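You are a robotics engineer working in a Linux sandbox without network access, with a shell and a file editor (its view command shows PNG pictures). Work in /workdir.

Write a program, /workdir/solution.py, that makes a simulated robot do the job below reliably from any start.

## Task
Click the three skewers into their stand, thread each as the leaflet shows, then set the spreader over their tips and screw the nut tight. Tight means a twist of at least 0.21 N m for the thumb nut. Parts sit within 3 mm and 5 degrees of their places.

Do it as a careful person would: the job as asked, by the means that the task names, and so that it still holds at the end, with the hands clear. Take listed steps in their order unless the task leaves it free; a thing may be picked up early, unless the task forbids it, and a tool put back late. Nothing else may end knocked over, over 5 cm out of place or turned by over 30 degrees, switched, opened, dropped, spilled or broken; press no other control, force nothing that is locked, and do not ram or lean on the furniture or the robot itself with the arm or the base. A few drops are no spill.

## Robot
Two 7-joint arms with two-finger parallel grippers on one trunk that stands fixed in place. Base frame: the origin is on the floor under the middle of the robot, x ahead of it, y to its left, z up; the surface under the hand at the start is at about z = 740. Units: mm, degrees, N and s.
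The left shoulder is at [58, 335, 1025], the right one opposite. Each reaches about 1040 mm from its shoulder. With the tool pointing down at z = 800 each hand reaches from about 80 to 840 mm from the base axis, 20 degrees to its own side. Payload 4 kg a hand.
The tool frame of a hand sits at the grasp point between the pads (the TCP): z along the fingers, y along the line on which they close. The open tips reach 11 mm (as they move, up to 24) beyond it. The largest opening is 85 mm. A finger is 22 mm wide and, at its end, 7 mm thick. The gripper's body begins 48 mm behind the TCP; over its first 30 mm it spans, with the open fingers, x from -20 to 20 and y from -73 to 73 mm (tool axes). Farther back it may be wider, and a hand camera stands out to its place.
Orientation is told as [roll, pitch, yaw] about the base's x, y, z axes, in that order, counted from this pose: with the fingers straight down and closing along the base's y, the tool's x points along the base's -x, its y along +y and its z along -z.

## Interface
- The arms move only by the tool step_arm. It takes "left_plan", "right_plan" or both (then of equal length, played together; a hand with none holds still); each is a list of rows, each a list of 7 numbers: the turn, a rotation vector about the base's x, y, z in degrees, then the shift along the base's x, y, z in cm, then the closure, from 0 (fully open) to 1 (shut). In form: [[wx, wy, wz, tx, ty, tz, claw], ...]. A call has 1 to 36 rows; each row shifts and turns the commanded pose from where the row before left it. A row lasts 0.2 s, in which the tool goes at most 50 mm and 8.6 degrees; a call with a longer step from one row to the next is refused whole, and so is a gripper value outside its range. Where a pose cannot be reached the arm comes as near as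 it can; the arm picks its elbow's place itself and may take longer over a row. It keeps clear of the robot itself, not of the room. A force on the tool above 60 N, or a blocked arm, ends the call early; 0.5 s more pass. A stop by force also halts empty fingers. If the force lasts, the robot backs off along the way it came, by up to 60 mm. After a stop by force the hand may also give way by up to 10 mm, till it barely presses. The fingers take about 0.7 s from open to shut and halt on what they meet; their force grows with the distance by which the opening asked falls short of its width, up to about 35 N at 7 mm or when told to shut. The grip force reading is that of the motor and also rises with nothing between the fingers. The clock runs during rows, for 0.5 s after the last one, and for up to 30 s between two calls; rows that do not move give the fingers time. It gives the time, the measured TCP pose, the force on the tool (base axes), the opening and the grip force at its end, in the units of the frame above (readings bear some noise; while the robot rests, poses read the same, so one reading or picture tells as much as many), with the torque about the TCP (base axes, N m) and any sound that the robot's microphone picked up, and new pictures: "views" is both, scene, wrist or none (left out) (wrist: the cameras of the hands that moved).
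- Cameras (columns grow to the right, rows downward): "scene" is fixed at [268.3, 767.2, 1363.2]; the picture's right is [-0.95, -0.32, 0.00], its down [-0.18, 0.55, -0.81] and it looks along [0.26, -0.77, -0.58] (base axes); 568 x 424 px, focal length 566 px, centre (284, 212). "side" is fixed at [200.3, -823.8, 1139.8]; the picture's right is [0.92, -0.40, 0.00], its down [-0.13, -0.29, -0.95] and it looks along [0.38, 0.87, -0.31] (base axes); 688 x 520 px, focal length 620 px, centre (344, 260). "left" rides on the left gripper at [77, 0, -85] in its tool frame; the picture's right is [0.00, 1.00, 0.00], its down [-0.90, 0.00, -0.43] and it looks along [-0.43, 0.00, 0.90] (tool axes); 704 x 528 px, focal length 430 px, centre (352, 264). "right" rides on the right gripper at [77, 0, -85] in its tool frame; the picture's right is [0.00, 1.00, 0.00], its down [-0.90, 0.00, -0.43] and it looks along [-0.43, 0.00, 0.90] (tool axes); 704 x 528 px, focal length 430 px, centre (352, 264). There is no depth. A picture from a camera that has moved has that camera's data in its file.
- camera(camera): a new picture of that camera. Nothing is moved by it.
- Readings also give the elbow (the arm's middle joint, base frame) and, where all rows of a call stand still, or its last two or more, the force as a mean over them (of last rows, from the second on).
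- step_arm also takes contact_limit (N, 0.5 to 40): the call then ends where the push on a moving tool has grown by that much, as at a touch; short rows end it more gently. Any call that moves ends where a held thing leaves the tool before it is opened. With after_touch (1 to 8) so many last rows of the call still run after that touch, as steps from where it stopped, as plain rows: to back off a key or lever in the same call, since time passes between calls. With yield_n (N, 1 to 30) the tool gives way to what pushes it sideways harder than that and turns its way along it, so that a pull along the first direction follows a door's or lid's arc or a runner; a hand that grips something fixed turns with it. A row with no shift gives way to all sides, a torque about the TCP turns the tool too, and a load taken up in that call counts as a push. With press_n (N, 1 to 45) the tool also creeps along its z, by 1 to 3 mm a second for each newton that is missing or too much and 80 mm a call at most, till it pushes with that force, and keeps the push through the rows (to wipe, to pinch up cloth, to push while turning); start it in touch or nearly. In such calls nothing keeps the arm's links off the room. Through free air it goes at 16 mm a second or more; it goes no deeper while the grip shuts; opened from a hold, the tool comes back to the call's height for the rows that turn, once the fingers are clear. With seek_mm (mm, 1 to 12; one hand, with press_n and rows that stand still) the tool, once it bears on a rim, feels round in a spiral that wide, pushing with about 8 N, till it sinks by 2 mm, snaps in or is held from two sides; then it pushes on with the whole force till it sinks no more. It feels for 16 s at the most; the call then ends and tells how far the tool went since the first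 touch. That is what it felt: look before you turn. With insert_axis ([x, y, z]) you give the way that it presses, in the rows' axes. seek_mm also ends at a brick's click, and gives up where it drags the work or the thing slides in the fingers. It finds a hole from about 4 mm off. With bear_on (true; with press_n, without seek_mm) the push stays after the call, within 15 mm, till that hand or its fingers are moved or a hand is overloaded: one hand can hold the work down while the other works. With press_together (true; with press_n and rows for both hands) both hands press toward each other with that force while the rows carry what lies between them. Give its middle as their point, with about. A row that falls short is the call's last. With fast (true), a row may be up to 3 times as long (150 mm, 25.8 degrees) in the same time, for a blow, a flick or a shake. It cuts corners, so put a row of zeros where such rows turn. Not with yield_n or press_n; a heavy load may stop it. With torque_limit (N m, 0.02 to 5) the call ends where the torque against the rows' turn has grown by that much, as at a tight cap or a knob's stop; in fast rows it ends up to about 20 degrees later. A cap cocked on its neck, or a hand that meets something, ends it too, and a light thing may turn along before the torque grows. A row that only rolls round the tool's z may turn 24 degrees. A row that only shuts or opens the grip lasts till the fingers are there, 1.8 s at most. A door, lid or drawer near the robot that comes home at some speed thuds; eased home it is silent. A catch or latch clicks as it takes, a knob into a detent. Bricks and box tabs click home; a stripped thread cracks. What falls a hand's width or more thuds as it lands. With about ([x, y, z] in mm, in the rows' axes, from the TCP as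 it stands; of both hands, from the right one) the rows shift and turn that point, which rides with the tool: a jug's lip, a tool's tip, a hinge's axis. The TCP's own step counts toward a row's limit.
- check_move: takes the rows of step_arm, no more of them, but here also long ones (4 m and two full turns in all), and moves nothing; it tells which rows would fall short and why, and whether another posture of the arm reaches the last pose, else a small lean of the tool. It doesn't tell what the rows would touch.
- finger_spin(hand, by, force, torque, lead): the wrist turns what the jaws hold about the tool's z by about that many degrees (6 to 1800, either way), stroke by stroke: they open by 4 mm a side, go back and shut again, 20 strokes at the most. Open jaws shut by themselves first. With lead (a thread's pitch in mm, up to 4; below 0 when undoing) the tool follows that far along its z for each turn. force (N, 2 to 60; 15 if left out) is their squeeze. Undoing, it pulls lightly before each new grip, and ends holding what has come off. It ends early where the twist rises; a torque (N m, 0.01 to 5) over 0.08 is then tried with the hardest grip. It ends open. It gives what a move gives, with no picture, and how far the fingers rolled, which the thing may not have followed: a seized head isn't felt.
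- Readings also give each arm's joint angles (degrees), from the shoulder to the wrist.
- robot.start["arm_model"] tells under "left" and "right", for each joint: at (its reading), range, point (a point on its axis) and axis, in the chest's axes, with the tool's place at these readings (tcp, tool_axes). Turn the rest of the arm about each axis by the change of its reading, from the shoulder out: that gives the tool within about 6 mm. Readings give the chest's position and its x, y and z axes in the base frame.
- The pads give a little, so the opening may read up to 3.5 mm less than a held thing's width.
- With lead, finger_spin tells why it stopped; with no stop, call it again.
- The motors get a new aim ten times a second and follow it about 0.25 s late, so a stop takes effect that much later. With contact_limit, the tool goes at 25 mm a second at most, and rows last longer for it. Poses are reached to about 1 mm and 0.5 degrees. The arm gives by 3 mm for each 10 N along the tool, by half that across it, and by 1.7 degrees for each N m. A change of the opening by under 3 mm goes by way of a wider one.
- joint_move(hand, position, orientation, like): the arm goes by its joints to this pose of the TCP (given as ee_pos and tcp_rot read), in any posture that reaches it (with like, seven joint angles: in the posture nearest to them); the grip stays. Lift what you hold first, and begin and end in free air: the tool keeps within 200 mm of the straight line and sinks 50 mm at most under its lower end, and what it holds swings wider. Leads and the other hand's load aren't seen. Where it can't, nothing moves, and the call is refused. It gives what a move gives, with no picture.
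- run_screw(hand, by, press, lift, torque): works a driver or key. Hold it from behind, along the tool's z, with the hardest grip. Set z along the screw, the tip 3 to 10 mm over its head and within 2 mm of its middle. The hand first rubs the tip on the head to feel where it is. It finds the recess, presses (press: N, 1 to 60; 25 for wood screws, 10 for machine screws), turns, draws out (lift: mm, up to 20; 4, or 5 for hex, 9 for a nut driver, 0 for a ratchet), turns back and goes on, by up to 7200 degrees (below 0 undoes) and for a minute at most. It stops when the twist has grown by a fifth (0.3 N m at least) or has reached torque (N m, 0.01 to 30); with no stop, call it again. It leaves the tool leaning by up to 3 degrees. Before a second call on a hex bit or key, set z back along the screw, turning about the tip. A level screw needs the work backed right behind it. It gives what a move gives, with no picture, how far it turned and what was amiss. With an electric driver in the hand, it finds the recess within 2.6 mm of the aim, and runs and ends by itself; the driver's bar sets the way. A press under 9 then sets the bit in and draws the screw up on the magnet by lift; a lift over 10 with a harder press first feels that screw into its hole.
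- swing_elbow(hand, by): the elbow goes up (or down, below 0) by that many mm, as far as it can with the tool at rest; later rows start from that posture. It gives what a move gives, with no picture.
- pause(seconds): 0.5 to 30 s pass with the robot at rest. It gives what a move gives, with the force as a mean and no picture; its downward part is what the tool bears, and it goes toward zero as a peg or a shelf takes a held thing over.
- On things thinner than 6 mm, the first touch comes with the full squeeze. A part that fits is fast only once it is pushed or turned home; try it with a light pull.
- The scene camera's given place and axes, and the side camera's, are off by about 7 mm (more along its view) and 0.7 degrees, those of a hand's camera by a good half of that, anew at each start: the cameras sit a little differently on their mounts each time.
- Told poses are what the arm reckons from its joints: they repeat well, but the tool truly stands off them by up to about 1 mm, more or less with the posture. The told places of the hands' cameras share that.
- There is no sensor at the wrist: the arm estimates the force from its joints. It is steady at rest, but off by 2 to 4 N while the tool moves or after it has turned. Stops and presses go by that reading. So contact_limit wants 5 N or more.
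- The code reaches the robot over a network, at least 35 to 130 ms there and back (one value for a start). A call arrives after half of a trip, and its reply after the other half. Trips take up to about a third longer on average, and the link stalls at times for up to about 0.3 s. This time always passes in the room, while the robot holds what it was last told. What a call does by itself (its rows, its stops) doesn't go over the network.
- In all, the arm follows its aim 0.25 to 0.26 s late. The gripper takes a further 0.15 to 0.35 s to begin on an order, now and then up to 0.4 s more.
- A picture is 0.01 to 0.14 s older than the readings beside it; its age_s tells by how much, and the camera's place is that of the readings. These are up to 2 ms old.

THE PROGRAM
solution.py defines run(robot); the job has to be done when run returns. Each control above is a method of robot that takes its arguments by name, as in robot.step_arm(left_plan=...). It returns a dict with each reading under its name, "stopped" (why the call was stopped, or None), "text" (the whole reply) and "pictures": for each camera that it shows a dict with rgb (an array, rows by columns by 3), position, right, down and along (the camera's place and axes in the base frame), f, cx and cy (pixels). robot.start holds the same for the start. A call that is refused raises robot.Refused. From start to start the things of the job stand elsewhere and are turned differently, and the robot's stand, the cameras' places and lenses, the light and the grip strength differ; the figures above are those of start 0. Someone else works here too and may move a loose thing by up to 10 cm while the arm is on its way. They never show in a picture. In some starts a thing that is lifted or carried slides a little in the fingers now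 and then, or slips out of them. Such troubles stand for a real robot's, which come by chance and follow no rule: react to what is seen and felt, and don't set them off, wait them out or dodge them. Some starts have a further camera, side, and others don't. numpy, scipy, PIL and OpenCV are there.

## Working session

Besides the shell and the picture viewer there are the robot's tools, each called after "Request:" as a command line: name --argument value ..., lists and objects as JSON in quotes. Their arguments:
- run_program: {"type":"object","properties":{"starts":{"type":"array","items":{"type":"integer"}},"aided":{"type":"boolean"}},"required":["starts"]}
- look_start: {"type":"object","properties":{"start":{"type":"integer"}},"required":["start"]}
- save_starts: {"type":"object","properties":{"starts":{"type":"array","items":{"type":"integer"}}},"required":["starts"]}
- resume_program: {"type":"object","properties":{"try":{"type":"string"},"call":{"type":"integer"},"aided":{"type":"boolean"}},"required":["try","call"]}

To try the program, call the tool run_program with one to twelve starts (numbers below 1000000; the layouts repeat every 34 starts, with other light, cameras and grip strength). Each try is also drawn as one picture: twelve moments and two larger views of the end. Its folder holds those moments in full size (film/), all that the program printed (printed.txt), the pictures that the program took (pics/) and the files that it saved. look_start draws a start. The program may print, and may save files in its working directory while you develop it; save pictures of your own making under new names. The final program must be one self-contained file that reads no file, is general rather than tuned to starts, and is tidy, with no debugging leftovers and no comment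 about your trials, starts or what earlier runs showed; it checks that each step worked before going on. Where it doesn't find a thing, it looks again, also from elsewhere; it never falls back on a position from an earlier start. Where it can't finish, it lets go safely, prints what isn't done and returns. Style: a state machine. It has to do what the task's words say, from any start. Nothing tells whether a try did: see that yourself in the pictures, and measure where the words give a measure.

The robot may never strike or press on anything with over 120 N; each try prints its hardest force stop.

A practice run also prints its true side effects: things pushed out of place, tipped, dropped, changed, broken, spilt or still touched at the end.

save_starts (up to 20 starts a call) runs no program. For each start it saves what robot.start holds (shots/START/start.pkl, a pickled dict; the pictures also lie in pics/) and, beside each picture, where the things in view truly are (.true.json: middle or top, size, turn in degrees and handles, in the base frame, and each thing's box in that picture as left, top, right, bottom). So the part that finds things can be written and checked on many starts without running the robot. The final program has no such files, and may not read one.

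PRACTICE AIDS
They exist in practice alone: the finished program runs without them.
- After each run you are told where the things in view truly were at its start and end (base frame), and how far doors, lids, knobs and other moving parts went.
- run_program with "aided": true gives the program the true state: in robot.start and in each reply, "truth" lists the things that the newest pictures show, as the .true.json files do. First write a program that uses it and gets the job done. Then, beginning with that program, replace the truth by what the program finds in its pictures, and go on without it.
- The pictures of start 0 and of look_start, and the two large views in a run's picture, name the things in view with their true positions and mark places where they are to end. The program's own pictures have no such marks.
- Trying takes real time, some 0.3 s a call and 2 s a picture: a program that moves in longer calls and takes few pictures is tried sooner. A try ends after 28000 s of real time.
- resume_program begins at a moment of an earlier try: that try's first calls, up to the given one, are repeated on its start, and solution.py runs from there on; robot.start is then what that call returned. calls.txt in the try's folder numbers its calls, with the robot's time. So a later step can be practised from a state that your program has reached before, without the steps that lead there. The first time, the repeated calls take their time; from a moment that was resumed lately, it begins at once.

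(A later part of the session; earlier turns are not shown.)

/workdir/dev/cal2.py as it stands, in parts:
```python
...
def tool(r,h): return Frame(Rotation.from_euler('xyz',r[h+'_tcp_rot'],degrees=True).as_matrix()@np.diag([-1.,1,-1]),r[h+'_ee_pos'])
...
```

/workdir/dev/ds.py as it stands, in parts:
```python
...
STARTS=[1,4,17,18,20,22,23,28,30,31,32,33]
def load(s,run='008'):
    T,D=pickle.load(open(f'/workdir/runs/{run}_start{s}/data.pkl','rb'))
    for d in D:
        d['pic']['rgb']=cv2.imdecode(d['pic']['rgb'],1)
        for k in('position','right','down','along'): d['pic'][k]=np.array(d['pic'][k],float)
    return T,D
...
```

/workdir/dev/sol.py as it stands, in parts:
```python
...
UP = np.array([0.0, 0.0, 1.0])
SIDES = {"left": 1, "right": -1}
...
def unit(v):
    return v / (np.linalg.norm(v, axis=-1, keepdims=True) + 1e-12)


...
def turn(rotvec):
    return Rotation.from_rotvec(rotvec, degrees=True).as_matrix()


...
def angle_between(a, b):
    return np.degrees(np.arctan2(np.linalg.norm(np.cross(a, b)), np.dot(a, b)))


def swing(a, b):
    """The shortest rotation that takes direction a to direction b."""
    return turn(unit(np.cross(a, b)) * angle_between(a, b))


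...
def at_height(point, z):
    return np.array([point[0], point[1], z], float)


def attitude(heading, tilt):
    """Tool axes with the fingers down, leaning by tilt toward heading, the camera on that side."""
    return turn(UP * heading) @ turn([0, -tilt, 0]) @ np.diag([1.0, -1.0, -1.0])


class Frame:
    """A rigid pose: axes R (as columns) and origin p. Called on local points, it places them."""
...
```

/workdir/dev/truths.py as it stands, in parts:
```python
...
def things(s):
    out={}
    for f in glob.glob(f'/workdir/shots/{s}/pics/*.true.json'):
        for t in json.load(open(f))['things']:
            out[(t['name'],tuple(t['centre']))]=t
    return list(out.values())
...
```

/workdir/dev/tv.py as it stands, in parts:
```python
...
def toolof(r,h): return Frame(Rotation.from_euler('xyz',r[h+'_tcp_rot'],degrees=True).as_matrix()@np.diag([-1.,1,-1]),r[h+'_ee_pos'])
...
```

```bash
cd /workdir && cat dev/lib0.py dev/e5.py; cat dev/tv.py dev/ds.py dev/t7.py
```

```text
import numpy as np, cv2, time
from scipy.spatial.transform import Rotation as Rot
LOG=open('log.txt','w')
R0=np.diag([-1.,1.,-1.])
def rot(r=0,p=0,y=0): return Rot.from_euler('xyz',[r,p,y],degrees=True).as_matrix()@R0
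CAM=np.array([77.,0,-85])
class Bot:
    def __init__(s,robot):
        s.r=robot; s.last=robot.start; s.claw={h:float(np.clip(1-robot.start[h+'_opening']/85,0,1)) for h in('left','right')}
    def pos(s,h): return np.array(s.last[h+'_ee_pos'],float)
    def R(s,h): return rot(*s.last[h+'_tcp_rot'])
    def rows(s,h,p,R=None,claw=None,step=45,hold=0):
        d=np.array(p,float)-s.pos(h)
        w=Rot.from_matrix(R@s.R(h).T).as_rotvec(degrees=True) if R is not None else np.zeros(3)
        n=int(max(1,np.ceil(np.linalg.norm(d)/step),np.ceil(np.linalg.norm(w)/8.4)))
        if claw is not None: s.claw[h]=claw
        return [[*map(float,w/n),*map(float,d/n/10),s.claw[h]] for i in range(n)]+[[0,0,0,0,0,0,s.claw[h]]]*hold
    def step(s,h,rows,**k):
        s.last=s.r.step_arm(**{h+'_plan':rows},**k); s.show(h); return s.last
    def show(s,h):
        l=s.last
        print(l['time'],h[0],l[h+'_ee_pos'],'F',l[h+'_contact_force'],'op',l[h+'_opening'],{k[:40]:str(v)[:150] for k,v in l.items() if not k.startswith(('left_','right_','chest')) and 'joints allow' not in k and k not in('time','text','pictures','stopped','truth')} or '',file=LOG,flush=True)
    def go(s,h,p,R=None,claw=None,step=45,hold=0,**k):
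        return s.step(h,s.rows(h,p,R,claw,step,hold),**k)
    def cam(s,c):
        r=s.r.camera(camera=c); return r['pictures'][c]
    def camgo(s,h,c,R,**k):
        return s.go(h,np.array(c)-R@CAM,R,hold=1,views='wrist',**k)
def ht(h,t): return Rot.from_euler('yz',[-t,h],degrees=True).as_matrix()@np.diag([1.,-1,-1])
def roll_over(b):
    n=22; P={}
    for h,sg in(('left',1),('right',-1)):
        d=np.array([430,sg*330,1030])-b.pos(h)
        P[h+'_plan']=[[0,0,sg*180/n,*map(float,d/n/10),0]]*n
    b.last=b.r.step_arm(**P)

def align(a,b):
    return Rot.align_vectors([b],[a])[0].as_matrix()
def path(b,h,pts,claw=None,hold=1,**k):
    if claw is not None: b.claw[h]=claw
    p,R=b.pos(h),b.R(h);rows=[]
    for q,Q,st in pts:
        d=np.array(q,float)-p;w=Rot.from_matrix(Q@R.T).as_rotvec(degrees=True)
        n=int(max(1,np.ceil(np.linalg.norm(d)/st),np.ceil(np.linalg.norm(w)/8.4)))
        rows+=[[*map(float,w/n),*map(float,d/n/10),b.claw[h]]]*n;p,R=np.array(q,float),Q
    rows+=[[0,0,0,0,0,0,b.claw[h]]]*hold
    while len(rows)>36: b.step(h,rows[:30]);rows=rows[30:]
    return b.step(h,rows,**k)
def run(robot):
    b=Bot(robot); t0=time.time(); Z=np.array([0,0,1.])
    T=robot.start['truth']
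    roll_over(b)
    S=[np.array(v) for v in([632.9,50.1,768],[554.85,95.15,768],[554.85,5.05,768])]
    K=[((710.9,70.9,768),(715.1,74.2,872.4)),((717.2,28.4,768),(720.1,25,871.4)),((723.6,-13.3,768),(726.3,-16.9,872.8))]
    h='left'
    b.go('right',[560,-150,900],ht(75,80))
    for i,((lo,hi),s) in enumerate(zip(K,S)):
        lo,hi=np.array(lo),np.array(hi);a=(hi-lo)/np.linalg.norm(hi-lo)
        g=hi-a*32
        R=align(Z,a)@ht(-15,18); p=g-5*R[:,2]
        path(b,h,[(p+a*110,R,45),(p,R,30)],claw=.55)
        b.go(h,p,R,claw=1)
        R2=ht([-5,-45,35][i],18); p2=s+Z*96-5*R2[:,2]
        path(b,h,[(p+a*40,R,15),(p+a*160,R,45),(p2+Z*140,R2,45),(p2+Z*40,R2,45)])
        b.go(h,p2+Z*10,R2,hold=1,contact_limit=10)
        b.step(h,[[0,0,0,0,0,-.4,1]]*12,contact_limit=8)
        b.step(h,[[0,0,0,0,0,0,.75]]);b.claw[h]=.75
        b.go(h,b.pos(h)+Z*100)
    def thread(h,xy,hd,s,hd2,t=18,low=845):
        o=min(T,key=lambda o:np.hypot(*(np.array(o['centre'][:2])-xy)));print(o['name'],o['yaw'],hd,hd2,file=LOG)
        R=ht(hd,t);c=np.array(o['centre'],float);f=np.array([np.cos(np.radians(hd)),np.sin(np.radians(hd)),0])
        p=c-f*4;p[2]=o['foot_top_z'][0]+26.5+(3 if o['size'][2]>15 else 0)
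        loc=R.T@(c-p)
        q=b.pos(h);q[2]=950
        path(b,h,[(q,b.R(h),45),([p[0],p[1],950],R,45),(p+Z*40,R,45)],claw=.35,views='wrist')
        b.go(h,p,R,step=20,hold=1)
        b.go(h,p,R,claw=1)
        R2=ht(hd2,t);p2=np.array([s[0],s[1],900])-R2@loc
        path(b,h,[([p[0],p[1],950],R,45),([p2[0],p2[1],950],R2,45),(p2,R2,45)])
        b.go(h,p2,R2,hold=1,views='wrist')
        b.step(h,[[0,0,0,0,0,-(900-low)/100,1]]*10,contact_limit=8)
        cl=1-(o['size'][0]+10)/85
        b.step(h,[[0,0,0,0,0,0,cl]]);b.claw[h]=cl
        r=robot.camera(camera='right' if h=='left' else 'left')
        print([(t['name'],t['centre'],t['yaw'],t['tilt']) for t in r['truth'] if np.hypot(t['centre'][0]-s[0],t['centre'][1]-s[1])<10],file=LOG)
    thread('left',[362,175],-30,S[1],-60)
    thread('left',[504,235],-30,S[0],0)
    thread('left',[443,122],1,S[1],-60)
    thread('left',[621,192],-11,S[0],0)
    thread('left',[427,52],-10,S[1],-60)
    path(b,h,[(b.pos(h)+Z*100,b.R(h),45),([560,250,950],ht(-75,60),45),([560,250,900],ht(-75,80),45)])
    thread('right',[613,-137],29,S[0],0)
    thread('right',[487,-213],22,S[0],0)
    thread('right',[715,-137],20,S[0],0)
    h='right'
    path(b,h,[(b.pos(h)+Z*100,b.R(h),45),([560,-150,950],ht(75,60),45),([560,-150,900],ht(75,90),45)])
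    h='left';print('spreader',file=LOG)
    R=ht(0,18);c=np.array([705.55,214.85,746]);p=c+[-2,0,4+27];loc=R.T@(c-p)
    path(b,h,[([600,250,950],R,45),([p[0],p[1],950],R,45),(p+Z*40,R,45)],claw=.5)
    b.go(h,p,R,step=20,hold=1)
    b.go(h,p,R,claw=1)
    p2=np.array([580.85,50.1,902])-R@loc
    path(b,h,[([p[0],p[1],960],R,45),([p2[0],p2[1],960],R,45),(p2,R,45)])
    b.go(h,p2,R,hold=1,views='wrist');b.cam('right')
    b.step(h,[[0,0,0,0,0,-.4,1]]*11,contact_limit=8,views='wrist')
    b.step(h,[[0,0,0,0,0,0,.55]]);b.claw[h]=.55
    b.go(h,b.pos(h)+Z*70,views='wrist');b.cam('right')
    path(b,h,[([560,250,950],ht(-75,60),45),([560,220,880],ht(-80,95),45)],claw=0)
    h='right';print('nut',file=LOG)
    R=ht(20,0);c=np.array([646.1,-220.8,740]);p=c+[0,0,28];loc=R.T@(c-p)
    path(b,h,[([600,-220,950],R,45),([p[0],p[1],950],R,45),(p+Z*40,R,45)],claw=.4,views='wrist')
    b.go(h,p,R,step=20,hold=1)
    b.go(h,p,R,claw=1)
    p2=np.array([580.85,50.1,902])-R@loc
    path(b,h,[([p[0],p[1],945],R,45),([p2[0],p2[1],945],R,45),(p2,R,45)])
    b.go(h,p2,R,hold=1,views='wrist');b.cam('left')
    b.step(h,[[0,0,0,0,0,-.2,1]]*11,contact_limit=6);b.cam('left')
    for k in range(5):
        b.last=robot.finger_spin(hand=h,by=1080,lead=1.25,torque=0.3);b.show(h);print(b.last[h+'_tcp_rot'],b.last[h+'_ft_torque'],b.last['text'].split('chest axes')[1][60:],file=LOG);b.cam('left')
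    b.go(h,b.pos(h)+Z*50,views='wrist');b.cam('left')
    print('real',time.time()-t0)
from sol import *
import sol,pickle,time
from ds import load,sheet,STARTS
np.set_printoptions(precision=2,suppress=True,linewidth=170)
def told(p):
    u,_,v=np.linalg.svd(np.stack([p['right'],p['down'],p['along']],1));return Frame(u@v,p['position'])
def toolof(r,h): return Frame(Rotation.from_euler('xyz',r[h+'_tcp_rot'],degrees=True).as_matrix()@np.diag([-1.,1,-1]),r[h+'_ee_pos'])
def views(s,cal=True):
    T,D=load(s);cams={}
    for d in D:
        h=d['hand']
        if h not in cams: cams[h]=Camera(toolof(d['read'],h).inverse()@told(d['pic']))
    f=f'/workdir/dev/cache/cam{s}.pkl'
    import os
    if cal is True and os.path.exists(f): cams=pickle.load(open(f,'rb'));cal=False
    for d in D:
        h=d['hand'];d['view']=View(d['pic'],cams[h],toolof(d['read'],h),d['read'][h+'_opening'])
    if cal:
        for h in cams: assert calibrate(cams[h],[d['view'] for d in D if d['hand']==h and d['tag']=='survey'])
        for d in D: d['view'].develop()
        pickle.dump(cams,open(f,'wb'))
    return T,D,cams
def draw(v,outline,pose,k=1,im=None,col=(0,255,255)):
    if im is None: im=cv2.resize(v.rgb,None,fx=k,fy=k,interpolation=cv2.INTER_CUBIC)
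    for P,_,cue in outline(pose.inverse()(v.eye)):
        for u in v.project(pose(P)):
            cv2.circle(im,tuple(np.int32(np.clip(((u+.5)*k-.5)*16,-1e6,1e6))),12,col,-1,cv2.LINE_AA,4)
    return im
def cropat(im,u,n):
    return cv2.getRectSubPix(im,(n,n),(float(round(u[0]))+.5*(n%2==0),float(round(u[1]))+.5*(n%2==0)))
def tune(model,q,items,free=[3,3,3,.01,.01,5],reach=1.,n=5,least=.3):
    q=np.array(q,float)
    for it in range(n):
        H=np.eye(len(q))*3;g=np.zeros(len(q));E=[]
        for p,V in items:
            m=model(q);f=fit(V,m,p,free,(4,2,1.5,1,.6));E.append(np.r_[f.pose.p-p.p,wrap(f.pose.yaw-p.yaw),f.support])
            if f.support<least: continue
            J=[];Y=[];ms=[model(q+.02*np.eye(len(q))[i]) for i in range(len(q))]
            for v in V:
                e=f.pose.inverse()(v.eye);ps=[x(e) for x in ms]
                for j,(P,t,c) in enumerate(m(e)):
                    nn,o,st,sz=trace(v,f.pose(P),t@f.pose.R.T,c,reach);w=st.clip(0,1)/(1+(o/.6/reach)**2)*v.shows(f.pose(P))
                    J.append(np.column_stack([np.array([((x[j][0]-P)*(nn@f.pose.R)).sum(1)/.02 for x in ps]).T,nn,np.radians(np.cross(f.pose(P)-f.pose.p,nn))])*w[:,None]);Y.append(o*w)
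            J=np.vstack(J);Y=np.concatenate(Y);A,B=J[:,:-6],J[:,-6:];Pj=B@np.linalg.inv(B.T@B+np.diag(1/np.square(free)))
            A=A-Pj@(B.T@A);H+=A.T@A;g+=A.T@Y
        q+=np.linalg.solve(H,g)
    print(len(items),q,'\n   ',np.mean(E,0),np.std(E,0),np.min(E,0)[-1]);return q
import pickle,cv2,numpy as np
STARTS=[1,4,17,18,20,22,23,28,30,31,32,33]
def load(s,run='008'):
    T,D=pickle.load(open(f'/workdir/runs/{run}_start{s}/data.pkl','rb'))
    for d in D:
        d['pic']['rgb']=cv2.imdecode(d['pic']['rgb'],1)
        for k in('position','right','down','along'): d['pic'][k]=np.array(d['pic'][k],float)
    return T,D
def sheet(ims,cols,name,sc=1):
    ims=[cv2.resize(i,None,fx=sc,fy=sc,interpolation=cv2.INTER_AREA if sc<1 else cv2.INTER_CUBIC) for i in ims]
    while len(ims)%cols: ims.append(ims[0]*0)
    cv2.imwrite(f'/workdir/view/{name}.png',np.vstack([np.hstack(ims[i:i+cols]) for i in range(0,len(ims),cols)])[:,:,::-1])
from geo import corrected,proj
def loadc(s):
    T,D=load(s);x=pickle.load(open('/workdir/dev/cal_ba.pkl','rb'))[s].reshape(2,7)
    for d in D: d['cal']=corrected(d['pic'],x[int(d['hand']=='right')])
    return T,D
from tv import *
import sys
ims=[]
for s in [int(a) for a in sys.argv[1:]] or STARTS:
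    T,D,cams=views(s);t0=time.time()
    V=[d['view'] for d in D if d['tag']=='survey'];ter=Terrain(V)
    allowed=~ter.foreign&(np.linalg.norm(GRID-ter.dish,axis=2)>80)
    A=[t for v in V for t in spot(v,LAYERS+(NUT,SPREADER,BLOCK),ter,allowed)];F=distinct(A)
    out=[];used=[]
    for t in T[1:]:
        m=[f for f in F if apart(f.pose.p,t['centre'])<8 and f.kind.name in t['name']];used+=m
        if not m: out.append(('MISS',t['name'],t['centre']))
        elif m[0].support<.75: out.append(('low',m[0].kind.name,round(m[0].support,2)))
    print(s,'%.1fs'%(time.time()-t0),ter.dish[:2]-T[0]['centre'][:2],out,' '.join('%s%s %.2f'%(f.kind.name,np.int32(f.pose.p),f.support) for f in F if f not in used))
    im=np.uint8(np.dstack([mosaic(V)[0][0]]*3).clip(0,255)*.7);im[...,2]+=np.uint8((ter.heights>0)*70);im[...,0]+=np.uint8(ter.heights.clip(0,35)*2)
    for f in F:
        i,j=cells(f.pose.p);cv2.putText(im,f.kind.name[:2],(j-8,i+4),0,.6,(0,255,0),2)
    ims.append(im);pickle.dump((ter,[(f.kind.name,f.pose) for f in F]),open(f'cache/sv{s}.pkl','wb'))
    print('     ',[np.r_[np.array(r[1])*CELL,r[2]].round(1) for r in map(cv2.minAreaRect,regions(ter.ground>0,2,10))])
sheet(ims,3,'a',.62)
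```

```bash
cd /workdir && ls runs | tr '\n' ' '; ls runs/007_start0 runs/007_start0/pics | tr '\n' ' '; cat dev/mont.py; cat dev/truths.py; cat dev/t10.py; sed -n 1,60p runs/007_start0/log.txt | cut -c1-220
```

```text
003_start0 004_start0 005_start0 006_start34 006_start68 007_start102 007_start136 007_start34 007_start68 008_start1 008_start17 008_start18 008_start20 008_start22 008_start23 008_start28 008_start30 008_start31 008_start32 008_start33 008_start4 import sys,cv2,numpy as np
# usage: mont.py out cols scale rot files...
out,cols,sc,rot=sys.argv[1],int(sys.argv[2]),float(sys.argv[3]),int(sys.argv[4])
ims=[]
for f in sys.argv[5:]:
    im=cv2.imread(f)
    if rot: im=im[::-1,::-1].copy()
    im=cv2.resize(im,(int(704*sc),int(528*sc)),interpolation=cv2.INTER_CUBIC if sc>=1 else cv2.INTER_AREA)
    cv2.putText(im,f.split('/')[-1][:-4],(3,14),0,0.5,(0,255,255),1); ims.append(im)
while len(ims)%cols: ims.append(ims[0]*0)
cv2.imwrite('/workdir/view/'+out+'.png',np.vstack([np.hstack(ims[i:i+cols]) for i in range(0,len(ims),cols)]))
import json,glob,numpy as np
def things(s):
    out={}
    for f in glob.glob(f'/workdir/shots/{s}/pics/*.true.json'):
        for t in json.load(open(f))['things']:
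            out[(t['name'],tuple(t['centre']))]=t
    return list(out.values())
if __name__=='__main__':
    import collections
    allp=collections.defaultdict(list)
    for s in range(34):
        T=things(s)
        st=[t for t in T if t['name']=='skewer stand'][0]
        P=np.array([t['centre'] for t in T if t['name']!='skewer stand'])
        D=np.linalg.norm(P[:,None,:2]-P[None,:,:2],axis=2)+np.eye(len(P))*999
        print(s,len(T),st['centre'],st['yaw'],st['size'],st['foot_top_z'],'mind %.0f'%D.min(),'tostand %.0f'%np.linalg.norm(P[:,:2]-st['centre'][:2],axis=1).min(),P.min(0),P.max(0), [t['tilt'] for t in T if t['tilt']])
        for t in T: allp[t['name']].append(tuple(t['size']))
    for k,v in allp.items(): print(k,collections.Counter(v))
from tv import *
import collections
K={k.name:k for k in LAYERS+(NUT,SPREADER,BLOCK)};R=collections.defaultdict(list)
for s in STARTS:
    T,D,cams=views(s);ter,F=pickle.load(open(f'cache/sv{s}.pkl','rb'))
    f=find_stand([d['view'] for d in D if d['tag']=='survey'],ter.dish)
    o=[]
    for d in D:
        if d['tag']=='stand': g=fit([d['view']],stand_outline(range(3),{}),f.pose,[5,5,1,.02,.02,3]);o.append(np.r_[g.pose.p-at_height(T[0]['centre'],740),g.pose.yaw,g.support].round(1))
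    print(s,'stand',f.pose.p[:2]-T[0]['centre'][:2],'%.1f %.2f'%(f.pose.yaw,f.support),*o)
    for a,b in zip(D,D[1:]):
        if a['tag'][0]=='high':
            t=a['tag'][1];k,p=min(F,key=lambda f:apart(f[1].p,t['centre']));k=K[k]
            V=[a['view'],b['view']]
            starts = [p] + [Frame(turn(toward(a) * 16) @ swing(p.axis, UP) @ p.R, p.p) for a in range(0, 360, 90)]
            f=best_fit(V, k.outline, starts, [5, 5, 4, 12, 12, 15], 4)
            if t['tilt']: print('    ',k.name,t['tilt'],'%.1f'%f.pose.lean,f.pose.p-t['centre'],'%.2f'%f.support)
            else: R[k.name].append([f.pose.lean,f.pose.p[2]-np.mean(t['foot_top_z']),f.support])
for k,v in R.items(): print(k,len(v),np.percentile(v,[0,50,90,100],axis=0).T.round(2).tolist())ls: cannot access 'runs/007_start0': No such file or directory
ls: cannot access 'runs/007_start0/pics': No such file or directory
sed: can't read runs/007_start0/log.txt: No such file or directory
```

View /workdir/start0/pics/000_side.png

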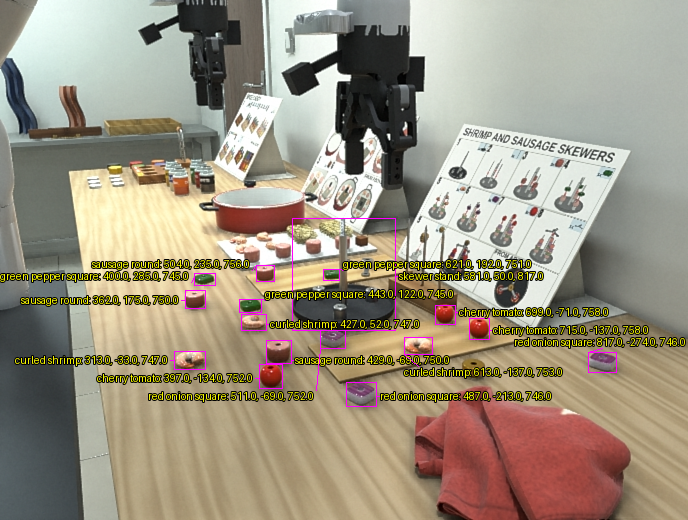

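```bash
cd /workdir && ls runs/007_start34 runs/007_start34/pics | tr '\n' ' '; cat runs/007_start34/log.txt | cut -c1-200 | sed -n '1,32p;70,130p'; cat runs/007_start34/pics/*left.json | head -c 900
```

```text
runs/007_start34: calls.txt film film.png log.txt pics printed.txt solution.py  runs/007_start34/pics: 000_left.json 000_left.png 000_right.json 000_right.png 000_scene.json 000_scene.png 000_side.json 000_side.png 031_left.json 031_left.png 037_left.json 037_left.png 040_right.json 040_right.png 041_left.json 041_left.png 047_left.json 047_left.png 050_right.json 050_right.png 051_left.json 051_left.png 057_left.json 057_left.png 060_right.json 060_right.png 061_left.json 061_left.png 067_left.json 067_left.png 070_right.json 070_right.png 071_left.json 071_left.png 076_left.json 076_left.png 080_right.json 080_right.png 083_right.json 083_right.png 088_right.json 088_right.png 091_left.json 091_left.png 092_right.json 092_right.png 097_right.json 097_right.png 101_left.json 101_left.png 102_right.json 102_right.png 107_right.json 107_right.png 110_left.json 110_left.png 118_left.json 118_left.png 119_right.json 119_right.png 120_left.json 120_left.png 122_left.json 122_left.png 123_right.json 123_right.png 126_right.json 126_right.png 131_right.json 131_right.png 132_left.json 132_left.png 134_left.json 134_left.png 137_left.json 137_left.png 140_left.json 140_left.png 143_left.json 143_left.png 145_left.json 145_left.png 148_left.json 148_left.png 149_right.json 149_right.png 150_left.json 150_left.png 8.3 r [560.4, -150.3, 900.3] F [-0.5, 0.1, 2.1] op 85.3 
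11.7 l [712.4, 73.9, 844.9] F [3.1, 1.9, 1.3] op 38.1 
12.9 l [712.2, 73.8, 845.7] F [1.7, 1.9, -0.1] op 4.9 
16.1 l [631.2, 49.6, 908.7] F [3.2, 3.2, -0.8] op 4.9 
18.0 l [631.4, 51.3, 878.0] F [0.2, -0.9, -1.4] op 4.9 
20.5 l [631.5, 50.2, 848.4] F [-2.1, -2.7, 2.8] op 4.9 {'heard': 'snap', 'stopped in row 10 (left hand)': "the force on the tool changed by as much as was asked; the commanded pose now lies on the row
21.7 l [632.0, 51.3, 848.2] F [-0.8, -1.4, 1.3] op 20.8 
22.8 l [631.7, 50.8, 949.2] F [-1.3, -0.6, 0.2] op 20.8 
25.0 l [717.7, 26.6, 843.5] F [-0.9, -0.8, 0.2] op 38.1 
26.2 l [717.7, 26.3, 844.0] F [-1.0, 0.6, 1.4] op 4.9 
29.9 l [553.6, 95.6, 908.8] F [-0.8, -1.5, -0.5] op 4.9 
31.9 l [554.1, 96.3, 878.6] F [-1.0, -0.3, -0.9] op 4.9 
33.6 l [553.7, 96.7, 865.1] F [-0.4, 0.8, 2.2] op 4.9 {'stopped in row 6 (left hand)': "the force on the tool changed by as much as was asked; the commanded pose now lies on the row's line, as far alo
34.7 l [554.0, 96.4, 865.5] F [-0.3, 0.3, 3.3] op 20.8 
35.9 l [553.4, 96.8, 966.4] F [1.0, 2.8, 0.1] op 20.8 
38.6 l [724.8, -15.7, 844.5] F [-1.4, 1.1, 1.9] op 38.1 
39.9 l [724.2, -15.7, 845.2] F [0.1, 0.7, 1.4] op 4.9 
43.9 l [553.7, 4.2, 908.9] F [1.8, 1.0, 2.7] op 4.9 
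45.8 l [553.6, 3.9, 878.4] F [-2.2, 0.7, -1.6] op 4.9 
48.4 l [551.9, 2.4, 848.3] F [-2.0, -1.8, 0.6] op 4.9 {'heard': 'snap', 'stopped in row 10 (left hand)': "the force on the tool changed by as much as was asked; the commanded pose now lies on the row'
49.5 l [553.3, 4.2, 848.5] F [1.1, -1.5, -0.1] op 20.8 
50.8 l [552.9, 3.9, 948.8] F [0.2, -1.1, 1.9] op 20.8 
sausage round 7.0 -30 -60
54.6 l [358.5, 177.1, 809.6] F [1.4, 0.2, 2.1] op 55.9 
55.9 l [359.1, 176.7, 769.1] F [-0.1, -0.4, -1.1] op 55.9 
57.2 l [358.2, 177.5, 769.0] F [1.2, -0.2, -0.5] op 0.0 
60.1 l [553.2, 97.6, 919.8] F [-1.0, -0.3, -0.3] op 0.0 
61.1 l [553.4, 99.2, 919.8] F [2.1, -2.8, -1.0] op 0.0 
62.8 l [554.1, 99.5, 901.0] F [-0.1, 2.7, 4.6] op 0.0 {'heard': 'snap', 'stopped in row 5 (left hand)': "the force on the tool changed by as much as was asked; the commanded pose now lies on the row's
64.2 l [552.7, 98.8, 900.1] F [-1.4, 1.8, 0.7] op 44.0 
[]
sausage round -27.0 -30 0
125.9 r [609.0, -139.8, 812.4] F [1.4, -0.9, 4.4] op 55.1 
127.0 r [609.8, -138.5, 772.4] F [0.5, 0.0, 2.6] op 55.1 
128.4 r [609.6, -136.9, 781.6] F [-3.7, 0.0, 15.7] op 0.0 
129.4 r [613.8, -138.7, 811.9] F [1.8, -0.2, 6.8] op 0.0 {'stopped in row 3 (right hand)': 'the held thing left the tool; the commanded pose is now the measured one'}
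131.1 r [623.2, 49.0, 911.7] F [0.8, -0.2, 3.0] op 0.0 
132.7 r [624.1, 48.9, 899.9] F [-0.5, -0.8, 1.3] op 0.0 {'stopped in row 5 (right hand)': "the force on the tool changed by as much as was asked; the commanded pose now lies on the row's line, as far 
134.1 r [624.2, 48.6, 899.5] F [0.3, 0.5, -0.1] op 50.0 
[('sausage round', [633.0, 48.0, 778.0], -24.0, 0), ('green pepper square', [633.0, 49.0, 794.0], 73.0, 0)]
red onion square 22.0 22 0
137.5 r [482.8, -214.7, 806.6] F [-0.4, -0.3, -0.9] op 55.1 
138.9 r [483.8, -213.9, 766.4] F [0.0, 1.7, -0.1] op 55.1 
140.1 r [483.1, -214.6, 766.7] F [0.6, 0.6, -0.2] op 30.0 
143.4 r [629.3, 50.3, 921.0] F [0.6, 0.9, -0.1] op 30.0 
144.4 r [628.8, 49.9, 919.4] F [0.9, 0.4, -0.2] op 30.0 
147.2 r [630.0, 49.0, 865.9] F [1.0, -1.0, 2.8] op 30.0 
148.8 r [628.7, 50.0, 864.9] F [-0.1, 1.1, 0.1] op 40.0 
[('sausage round', [633.0, 48.0, 778.0], -24.0, 0), ('green pepper square', [633.0, 49.0, 794.0], 73.0, 0), ('red onion square', [635.0, 48.0, 805.0], -2.0, 0)]
cherry tomato 69.0 20 0
151.6 r [711.1, -139.2, 815.6] F [-0.5, -1.5, 1.2] op 55.1 
153.0 r [711.0, -137.8, 775.5] F [-0.7, 1.2, 0.8] op 55.1 
154.4 r [711.4, -137.9, 775.3] F [-0.3, -0.5, 2.1] op 28.4 
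157.1 r [628.2, 49.6, 917.0] F [-0.4, -0.1, -0.3] op 28.4 
158.1 r [629.0, 50.3, 918.2] F [-0.2, -0.5, 0.2] op 28.4 
160.8 r [629.9, 49.6, 862.8] F [1.8, -1.5, 0.5] op 28.4 
162.0 r [629.4, 50.5, 863.3] F [-0.4, 0.6, 0.3] op 38.1 
[('sausage round', [633.0, 48.0, 778.0], -24.0, 0), ('green pepper square', [633.0, 49.0, 794.0], 73.0, 0), ('red onion square', [635.0, 48.0, 805.0], -2.0, 0), ('cherry tomato', [634.0, 47.0, 824.0],
166.8 r [559.8, -150.3, 899.6] F [-1.3, 1.1, -1.6] op 38.1 
spreader
171.3 l [703.9, 214.5, 816.0] F [2.0, 0.3, -2.2] op 42.4 
172.4 l [703.5, 215.4, 777.6] F [0.0, -0.8, -1.7] op 42.4 
173.8 l [703.5, 214.5, 776.7] F [-0.2, -1.3, -0.6] op 24.0 
176.8 l [579.4, 50.2, 933.9] F [-0.6, 0.6, -1.8] op 24.0 
177.8 l [578.5, 50.5, 932.3] F [1.7, -0.5, -1.8] op 24.0 
180.7 l [579.2, 48.8, 898.6] F [-0.7, -0.6, 1.6] op 24.0 {'stopped in row 11 (left hand)': "the force on the tool changed by as much as was asked; the commanded pose now lies on the row's line, as far
182.0 l [579.2, 50.2, 898.7] F [-1.2, 0.9, 0.3] op 38.1 
183.0 l [578.0, 50.3, 968.9] F [-0.4, 0.8, -0.3] op 38.1 
187.3 l [560.4, 220.4, 880.0] F [-3.1, -0.1, -1.6] op 85.3 
nut
191.9 r [646.4, -220.6, 808.5] F [-0.6, 0.2, 0.4] op 51.3 
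193.3 r [646.5, -221.0, 768.0] F [0.4, 0.1, 0.7] op 51.3 
194.7 r [646.3, -220.9, 768.1] F [0.9, 0.8, 1.5] op 28.9 
197.8 r [580.8, 50.5, 930.3] F [0.2, -0.3, -2.1] op 28.9 
198.8 r [580.8, 49.7, 929.6] F [-0.9, 0.6, -1.2] op 28.9 
200.8 r [582.4, 48.3, 918.3] F [4.1, 0.3, -0.6] op 28.9 {'stopped in row 7 (right hand)': "the force on the tool changed by as much as was asked; the commanded pose now lies on the row's line, as far 
264.9 r [582.5, 48.5, 920.3] F [-0.7, 0.5, -1.3] op 43.5 {'fingers rolled': '880.0', 'strokes': '6'}
[-0.4, 0.2, 39.6] [-0.17, 0.29, -0.13] s rolled: 880.0
strokes: 6
337.6 r [582.7, 48.3, 917.4] F [0.1, 0.0, -0.3] op 42.9 {'fingers rolled': '890.0', 'strokes': '6'}
[0.7, 0.2, 49.8] [-0.09, 0.2, 0.0] s rolled: 890.0
strokes: 6
400.8 r [582.3, 48.2, 915.3] F [0.0, -0.3, 0.4] op 42.9 {'fingers rolled': '553.0', 'strokes': '6'}
[-0.7, -1.1, -160.6] [0.09, 0.16, 0.09] s rolled: 553.0
strokes: 6
stopped: the twist at the wrist rose to the torque asked for
413.0 r [582.2, 48.2, 915.3] F [0.8, -0.6, 0.9] op 42.9 {'fingers rolled': '1.0', 'strokes': '2'}
[-0.5, -1.1, -163.7] [0.22, 0.28, 0.24] s rolled: 1.0
strokes: 2
stopped: the twist at the wrist rose to the torque asked for
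424.8 r [582.4, 48.3, 915.3] F [0.6, -0.3, 0.5] op 42.9 {'fingers rolled': '1.0', 'strokes': '2'}
[-0.4, -1.2, -166.0] [0.02, 0.33, -0.09] s rolled: 1.0
strokes: 2
{"position": [401.1, 260.0, 1147.3], "right": [-0.0004, 1.0, 0.0006], "down": [0.9027, 0.0001, 0.4303], "along": [0.4303, 0.0007, -0.9027], "f": 429.9, "cx": 352.0, "cy": 264.0, "age_s": 0.028}{"position": [399.5, 153.2, 913.9], "right": [-0.502, -0.8648, -0.0027], "down": [-0.8575, 0.4973, 0.1315], "along": [-0.1125, 0.0683, -0.9913], "f": 429.9, "cx": 352.0, "cy": 264.0, "age_s": 0.033}{"position": [576.4, 58.8, 1024.1], "right": [-0.8642, -0.5032, -0.0048], "down": [-0.4997, 0.8571, 0.1249], "along": [-0.0587, 0.1104, -0.9921], "f": 429.9, "cx": 352.0, "cy": 264.0, "age_s": 0.036}{"position": [540.9, 214.3, 919.5], "right": [-0.4993, -0.8664, 0.0006], "down": [-0.8596, 0.4956, 0.1246], "along": [-0.1083, 0.0617, -0.9922], "f": 429.9, "cx": 352.0, "cy": 264.0, "age_s": 0.037}{"position": [676.7, 50.1, 1023.5], "right": [-0.0013, -1.0, 0.0002], "down": [-0.9911, 0.0013, 0.1328], "along"
```

```bash
cd /workdir && python -c "
import pickle
s=pickle.load(open('shots/0/start.pkl','rb'))
for k,v in s.items():
    if k not in('pictures','text'): print(k,str(v)[:1800])
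"; ls dev
```

```text
stopped None
time 0.0
left_ee_pos [415.4, 197.7, 1072.5]
left_tcp_rot [0.0, 0.0, 0.1]
left_contact_force [0.0, 0.0, 0.0]
left_ft_torque [0.0, 0.0, 0.0]
left_opening 85.2
left_gripper_force 0.1
left_joint angles [-27.4, 20.4, -66.4, 89.5, 18.8, 82.5, 139.8]
left_elbow [180.8, 402.9, 1420.9]
right_ee_pos [500.6, -212.2, 1018.7]
right_tcp_rot [0.0, 0.0, 0.0]
right_contact_force [0.0, 0.0, 0.0]
right_ft_torque [0.0, 0.0, 0.0]
right_opening 85.2
right_gripper_force 0.0
right_joint angles [-18.7, 31.3, -55.4, 83.5, 25.8, 78.6, 142.3]
right_elbow [259.9, -406.0, 1387.0]
chest position [0.1, 0.1, 1024.8]
chest axes [[1.0, 0.0004, 0.0], [-0.0004, 1.0, 0.0], [0.0, 0.0, 1.0]]
arm_model {'left': {'at': [-27.43, 20.38, -66.37, 89.5, 18.79, 82.45, 139.84], 'range': [[-175.0, 175.0], [-126.0, 126.0], [-175.0, 175.0], [2.0, 145.0], [-175.0, 175.0], [-117.0, 117.0], [-175.0, 175.0]], 'point': [[60.0, 330.0, -128.4], [57.5, 334.8, 0.0], [119.6, 374.2, 197.2], [180.9, 403.1, 396.5], [335.3, 265.2, 371.1], [415.5, 197.4, 357.2], [415.4, 197.3, 189.8]], 'axis': [[0.0, 0.0, -1.0], [-0.4606, 0.8876, 0.0], [0.3091, 0.1604, 0.9374], [0.5777, 0.7513, -0.319], [0.7582, -0.6387, -0.1313], [0.6443, 0.7648, 0.0003], [0.0003, 0.0002, -1.0]], 'slides': [False, False, False, False, False, False, False], 'tcp': [415.5, 197.3, 47.7], 'tool_axes': [[-1.0, -0.0008, -0.0003], [-0.0008, 1.0, 0.0002], [0.0003, 0.0002, -1.0]]}, 'right': {'at': [-18.74, 31.27, -55.37, 83.52, 25.79, 78.63, 142.27], 'range': [[-175.0, 175.0], [-126.0, 126.0], [-175.0, 175.0], [2.0, 145.0], [-175.0, 175.0], [-117.0, 117.0], [-175.0, 175.0]], 'point': [[60.0, -330.0, -128.4], [58.3, -335.1, 0.0], [159.6, -376.2, 179.8], [260.0, -406.4, 362.4], [418.4, -276.4, 324.1], [500.4, -212.6, 303.3], [500.3, -212.4, 135.8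]], 'axis': [[0.0, 0.0, 1.0], [0.3212, 0.947, 0.0], [-0.4915, 0.1667, -0.8548], [-0.4836, 0.764, 0.4271], [-0.7751, -0.6005, 0.1966], [-0.6123, 0.7906, 0.0006], [0.0, -0.0008, 1.0]], 'slides': [False, False, False, False, False, False, False], 'tcp': [500.3, -212.2, -6.2], 'tool_axes': [[-1.0, -0.0005, 0.0], [-0.0005, 1.0, 0.0008], [0.0, 0.0008, -1.0]]}}
ba.py
ba0.pkl
cache
cal1.py
cal2.py
cal3.py
cal_ba.pkl
col.py
ds.py
e1.py
e2.py
e3.py
e4.py
e5.py
e6.py
geo.py
leaf.py
lib0.py
meas.py
mont.py
p2_with_ba.py
pads.py
sheet.py
sol.py
sol_.py
t1.py
t10.py
t11.py
t2.py
t3.py
t4.py
t5.py
t6.py
t7.py
t8.py
t9.py
tilted.py
truths.py
tv.py
```

```bash
cd /workdir && P=runs/007_start34/pics; python dev/mont.py a 3 0.7 0 $P/047_left.png $P/057_left.png $P/097_right.png $P/107_right.png $P/118_left.png $P/131_right.png $P/110_left.png $P/122_left.png $P/149_right.png
```

```text
(no output)
```

View /workdir/view/a.png

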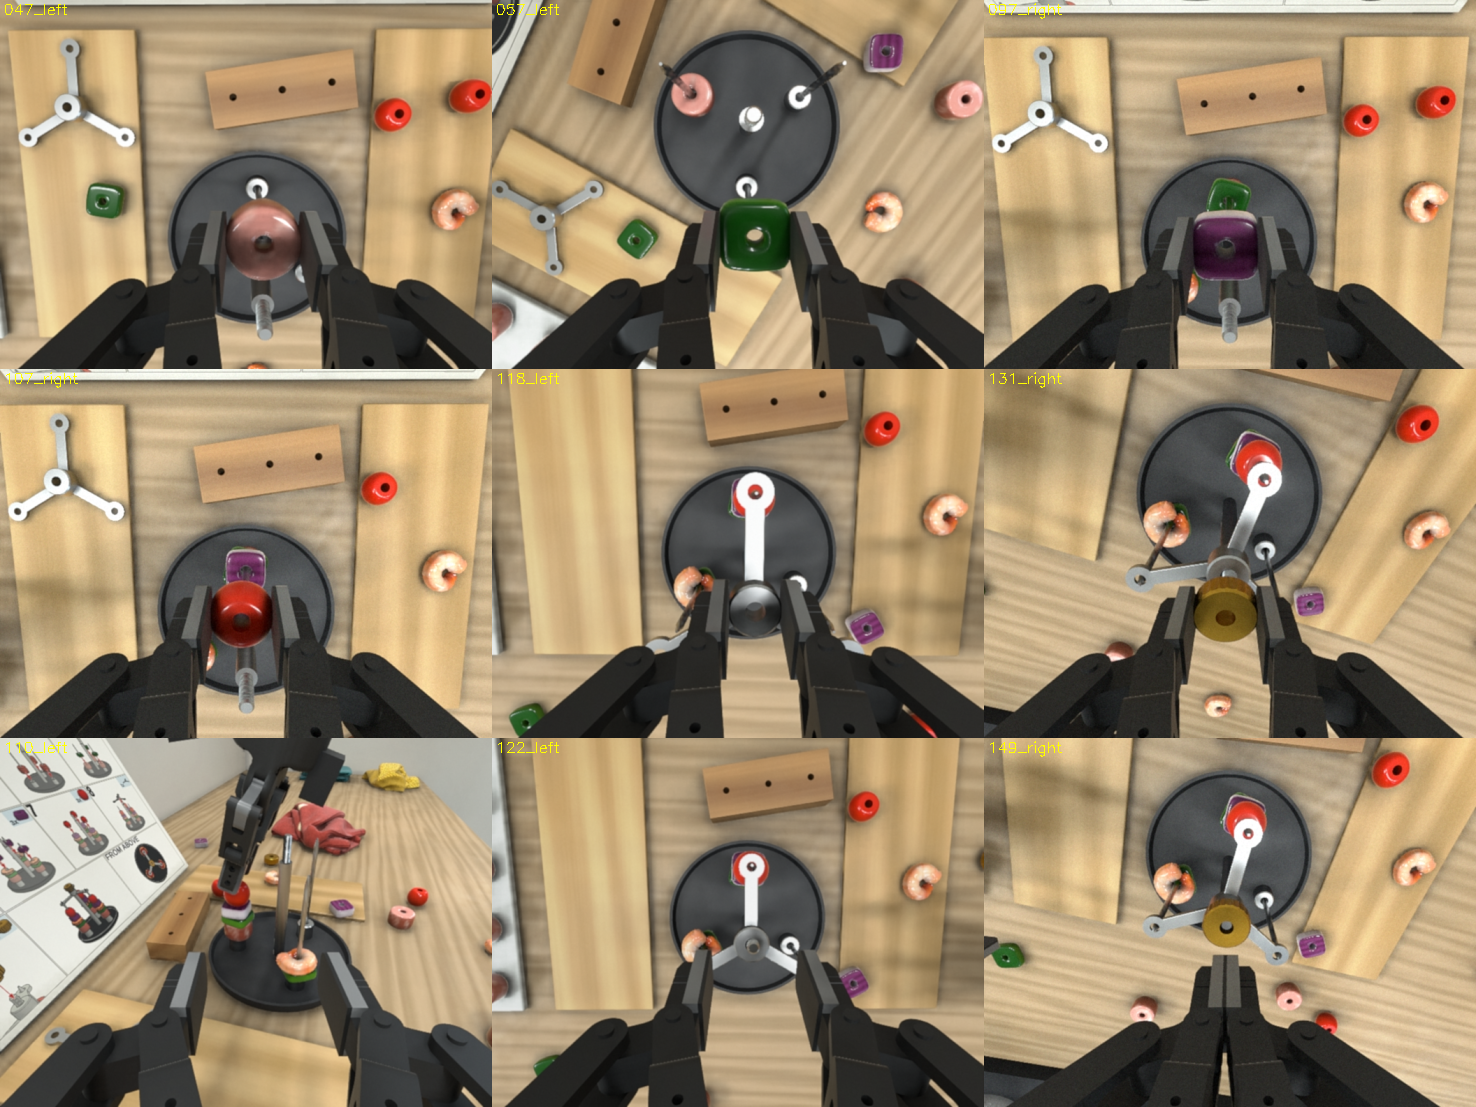

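```bash
cd /workdir/dev && cat > t12.py <<'E'
from tv import *
from truths import things
def model(side,tool):
    r=tool.p-309*tool.axis-[58,335*SIDES[side],1025];d=np.linalg.norm(r)
    hinge=unit(np.cross(UP,r));a=np.degrees(np.arccos(np.clip((d*d+315**2-421**2)/(2*d*315),-1,1)))
    f=turn(hinge*a)@unit(r);piv=unit(np.cross(f,tool.axis))
    return d,angle_between(hinge,piv),angle_between(f,tool.axis),angle_between(piv,-tool.R[:,1]),angle_between(swing(f,tool.axis)@hinge,-tool.R[:,1])
rows=[]
for s in STARTS:
    T,D=pickle.load(open(f'/workdir/runs/008_start{s}/data.pkl','rb'))
    for d in D:
        h=d['hand'];t=toolof(d['read'],h);rows.append(np.r_[SIDES[h],t.p,t.yaw,t.lean,model(h,t),d['read'][h+'_joint angles']])
R=np.array(rows);np.set_printoptions(precision=0)
print(R[np.argsort(R[:,8])[:60:3]]);print(R[np.argsort(-abs(R[:,15]))[:8]]);print(R[np.argsort(-R[:,6])[:5]])
for s in range(34):
    st=[t for t in things(s) if t['name']=='skewer stand'][0];c=st['centre']
    S=pickle.load(open(f'/workdir/shots/{s}/start.pkl','rb'))
    print(s,c[:2],round(min(model(h,Frame(attitude(0,0),at_height(c,930)))[0] for h in SIDES)),S['chest position'],end=' | ')
E
python t12.py
```

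```text
[[   1.  342.  243.  820.  -18.   12.  255.    4.    6.    4.    0.   15.   19.   -2.  143.    9.    6.   -8.]
 [  -1.  428. -291.  820.    7.   12.  325.    1.   14.    2.    0.  -13.   27.  -24.  130.   38.   17.  -37.]
 [  -1.  344.  -50.  820.   45.   12.  352.    0.   16.    0.    0.   27.   29.  -23.  125.   37.   19.  -35.]
 [  -1.  421. -142.  820.   28.   12.  360.    1.   17.    1.    0.    5.   31.  -30.  123.   43.   22.  -41.]
 [  -1.  464. -208.  819.   18.   12.  375.    1.   18.    1.    0.   12.   29.   -6.  121.   10.   18.   -9.]
 [  -1.  424. -100.  820.   33.   12.  383.    1.   19.    1.    0.   26.   30.   -8.  120.   11.   19.   -9.]
 [  -1.  402.  -50.  819.   40.   12.  395.    0.   20.    0.    0.   16.   35.  -33.  117.   44.   27.  -41.]
 [  -1.  412.  -60.  819.   37.   12.  397.    0.   21.    0.    0.   21.   33.  -23.  117.   32.   24.  -30.]
 [   1.  421.   68.  820.  -37.   12.  400.    0.   21.    1.    0.   27.   31.  -12.  116.   17.   22.  -15.]
 [   1.  446.   80.  820.  -33.   12.  412.    0.   22.    0.    0.   22.   33.  -15.  114.   21.   23.  -19.]
 [   1.  519.  281.  819.   -7.   12.  413.    0.   23.    0.    0.  -20.   38.  -36.  113.   46.   31.  -41.]
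 [   1.  532.  131.  945.    0.   38.  387.   66.   23.   93.   28.   64.   21.   38.  120.   32.   12.  -62.]
 [   1.  457.   73.  820.  -33.   12.  425.    0.   24.    0.    0.   25.   33.  -11.  112.   14.   24.  -12.]
 [  -1.  492. -120.  820.   27.   12.  431.    1.   24.    1.    0.    5.   37.  -29.  110.   37.   29.  -33.]
 [   1.  486.  124.  946.   -0.   38.  357.   69.   25.  101.   32.   73.   17.   40.  126.   49.   14.  -82.]
 [   1.  447.   26.  819.  -39.   12.  444.    1.   26.    2.    0.   32.   35.   -8.  108.    9.   26.   -7.]
 [   1.  532.   80.  946.   -0.   38.  413.   63.   28.   95.   32.   66.   24.   33.  115.   38.   17.  -73.]
 [   1.  533.   80.  945.    0.   38.  415.   62.   28.   94.   32.   69.   25.   37.  115.   30.   16.  -66.]
 [  -1.  566. -189.  820.   16.   12.  474.    0.   29.    0.    0.   -5.   42.  -31.  101.   37.   35.  -31.]
 [   1.  485.   84.  945.   -0.   38.  381.   66.   30.  102.   37.   42.   19.   -5.  120.   68.   31. -104.]]
[[   1.  485.   84.  945.   -0.   38.  381.   66.   30.  102.   37.   42.   19.   -5.  120.   68.   31. -104.]
 [  -1.  446.  -28.  946.    0.   38.  399.   61.   37.  106.   45.   64.   20.   10.  117.   58.   33. -103.]
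 [   1.  483.   30.  945.    0.   38.  419.   59.   34.  100.   41.   56.   22.    6.  113.   57.   32.  -98.]
 [  -1.  482.  -30.  946.    1.   38.  418.   60.   35.  100.   40.   61.   22.   12.  114.   54.   30.  -96.]
 [   1.  370.   71.  820.  -40.   12.  359.    1.   17.    2.    0.   10.   34.  -41.  124.   54.   27.  -51.]
 [  -1.  533.  -30.  946.   -0.   38.  449.   56.   32.   91.   35.   49.   25.    4.  107.   54.   31.  -90.]
 [  -1.  395.  -77.  820.   37.   12.  374.    0.   19.    0.    0.    9.   35.  -39.  121.   52.   28.  -48.]
 [  -1.  407.  -61.  820.   39.   12.  391.    0.   20.    1.    0.   10.   36.  -39.  118.   51.   29.  -47.]]
[[  -1.  797.  -80.  849.   19.   22.  673.    0.   49.    0.    0.    6.   65.  -38.   48.   42.   54.  -19.]
 [  -1.  797. -269.  821.    5.   14.  672.    0.   56.    0.    0.    4.   61.   -1.   49.    1.   56.    0.]
 [  -1.  818. -275.  820.    5.   19.  669.    0.   50.    0.    0.   -8.   65.  -35.   50.   39.   55.  -17.]
 [  -1.  720.  -73.  850.   22.   12.  661.    0.   59.    0.    0.   19.   56.   -6.   54.    6.   58.   -2.]
 [  -1.  758. -199.  820.   11.   12.  656.    0.   55.    0.    0.   -1.   62.  -30.   54.   32.   58.  -15.]]
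0 [581.0, 50.0] 633 [0.1, 0.1, 1024.8] | 1 [631.0, 50.0] 675 [0.2, -0.1, 1024.8] | 2 [591.0, 102.0] 620 [0.0, -0.1, 1024.9] | 3 [631.0, 100.0] 655 [-0.1, 0.0, 1024.8] | 4 [631.0, 100.0] 655 [0.1, -0.1, 1024.9] | 5 [641.0, 50.0] 683 [-0.0, -0.1, 1024.9] | 6 [631.0, 50.0] 675 [0.0, -0.2, 1024.9] | 7 [581.0, 50.0] 633 [-0.1, 0.1, 1024.8] | 8 [573.0, 51.0] 626 [-0.1, -0.0, 1024.7] | 9 [576.0, -47.0] 630 [-0.1, -0.1, 1024.8] | 10 [581.0, 50.0] 633 [-0.1, 0.1, 1024.8] | 11 [581.0, 0.0] 657 [0.1, -0.0, 1024.8] | 12 [584.0, -1.0] 659 [0.1, -0.1, 1024.9] | 13 [631.0, 50.0] 675 [-0.1, -0.1, 1024.8] | 14 [581.0, 0.0] 657 [-0.0, -0.1, 1024.8] | 15 [631.0, 0.0] 697 [-0.0, 0.0, 1024.8] | 16 [581.0, 100.0] 612 [0.2, 0.2, 1024.8] | 17 [584.0, 53.0] 634 [-0.2, 0.2, 1024.9] | 18 [581.0, 50.0] 633 [0.2, -0.0, 1024.8] | 19 [586.0, -51.0] 637 [-0.0, -0.1, 1024.8] | 20 [581.0, 0.0] 657 [-0.0, -0.1, 1024.7] | 21 [631.0, 50.0] 675 [-0.1, -0.1, 1024.8] | 22 [631.0, 50.0] 675 [0.1, 0.1, 1024.8] | 23 [631.0, 0.0] 697 [-0.2, -0.2, 1024.9] | 24 [631.0, -100.0] 655 [0.2, -0.0, 1024.8] | 25 [631.0, 50.0] 675 [-0.0, -0.1, 1024.8] | 26 [581.0, 0.0] 657 [-0.1, -0.1, 1024.8] | 27 [581.0, 0.0] 657 [-0.1, 0.1, 1024.8] | 28 [545.0, 2.0] 628 [0.0, 0.0, 1024.8] | 29 [639.0, 48.0] 682 [-0.1, 0.0, 1024.8] | 30 [631.0, 0.0] 697 [-0.1, -0.1, 1024.8] | 31 [631.0, 50.0] 675 [-0.0, 0.1, 1024.8] | 32 [585.0, 95.0] 617 [-0.0, -0.1, 1024.7] | 33 [581.0, 0.0] 657 [0.1, -0.0, 1024.9] | 
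```

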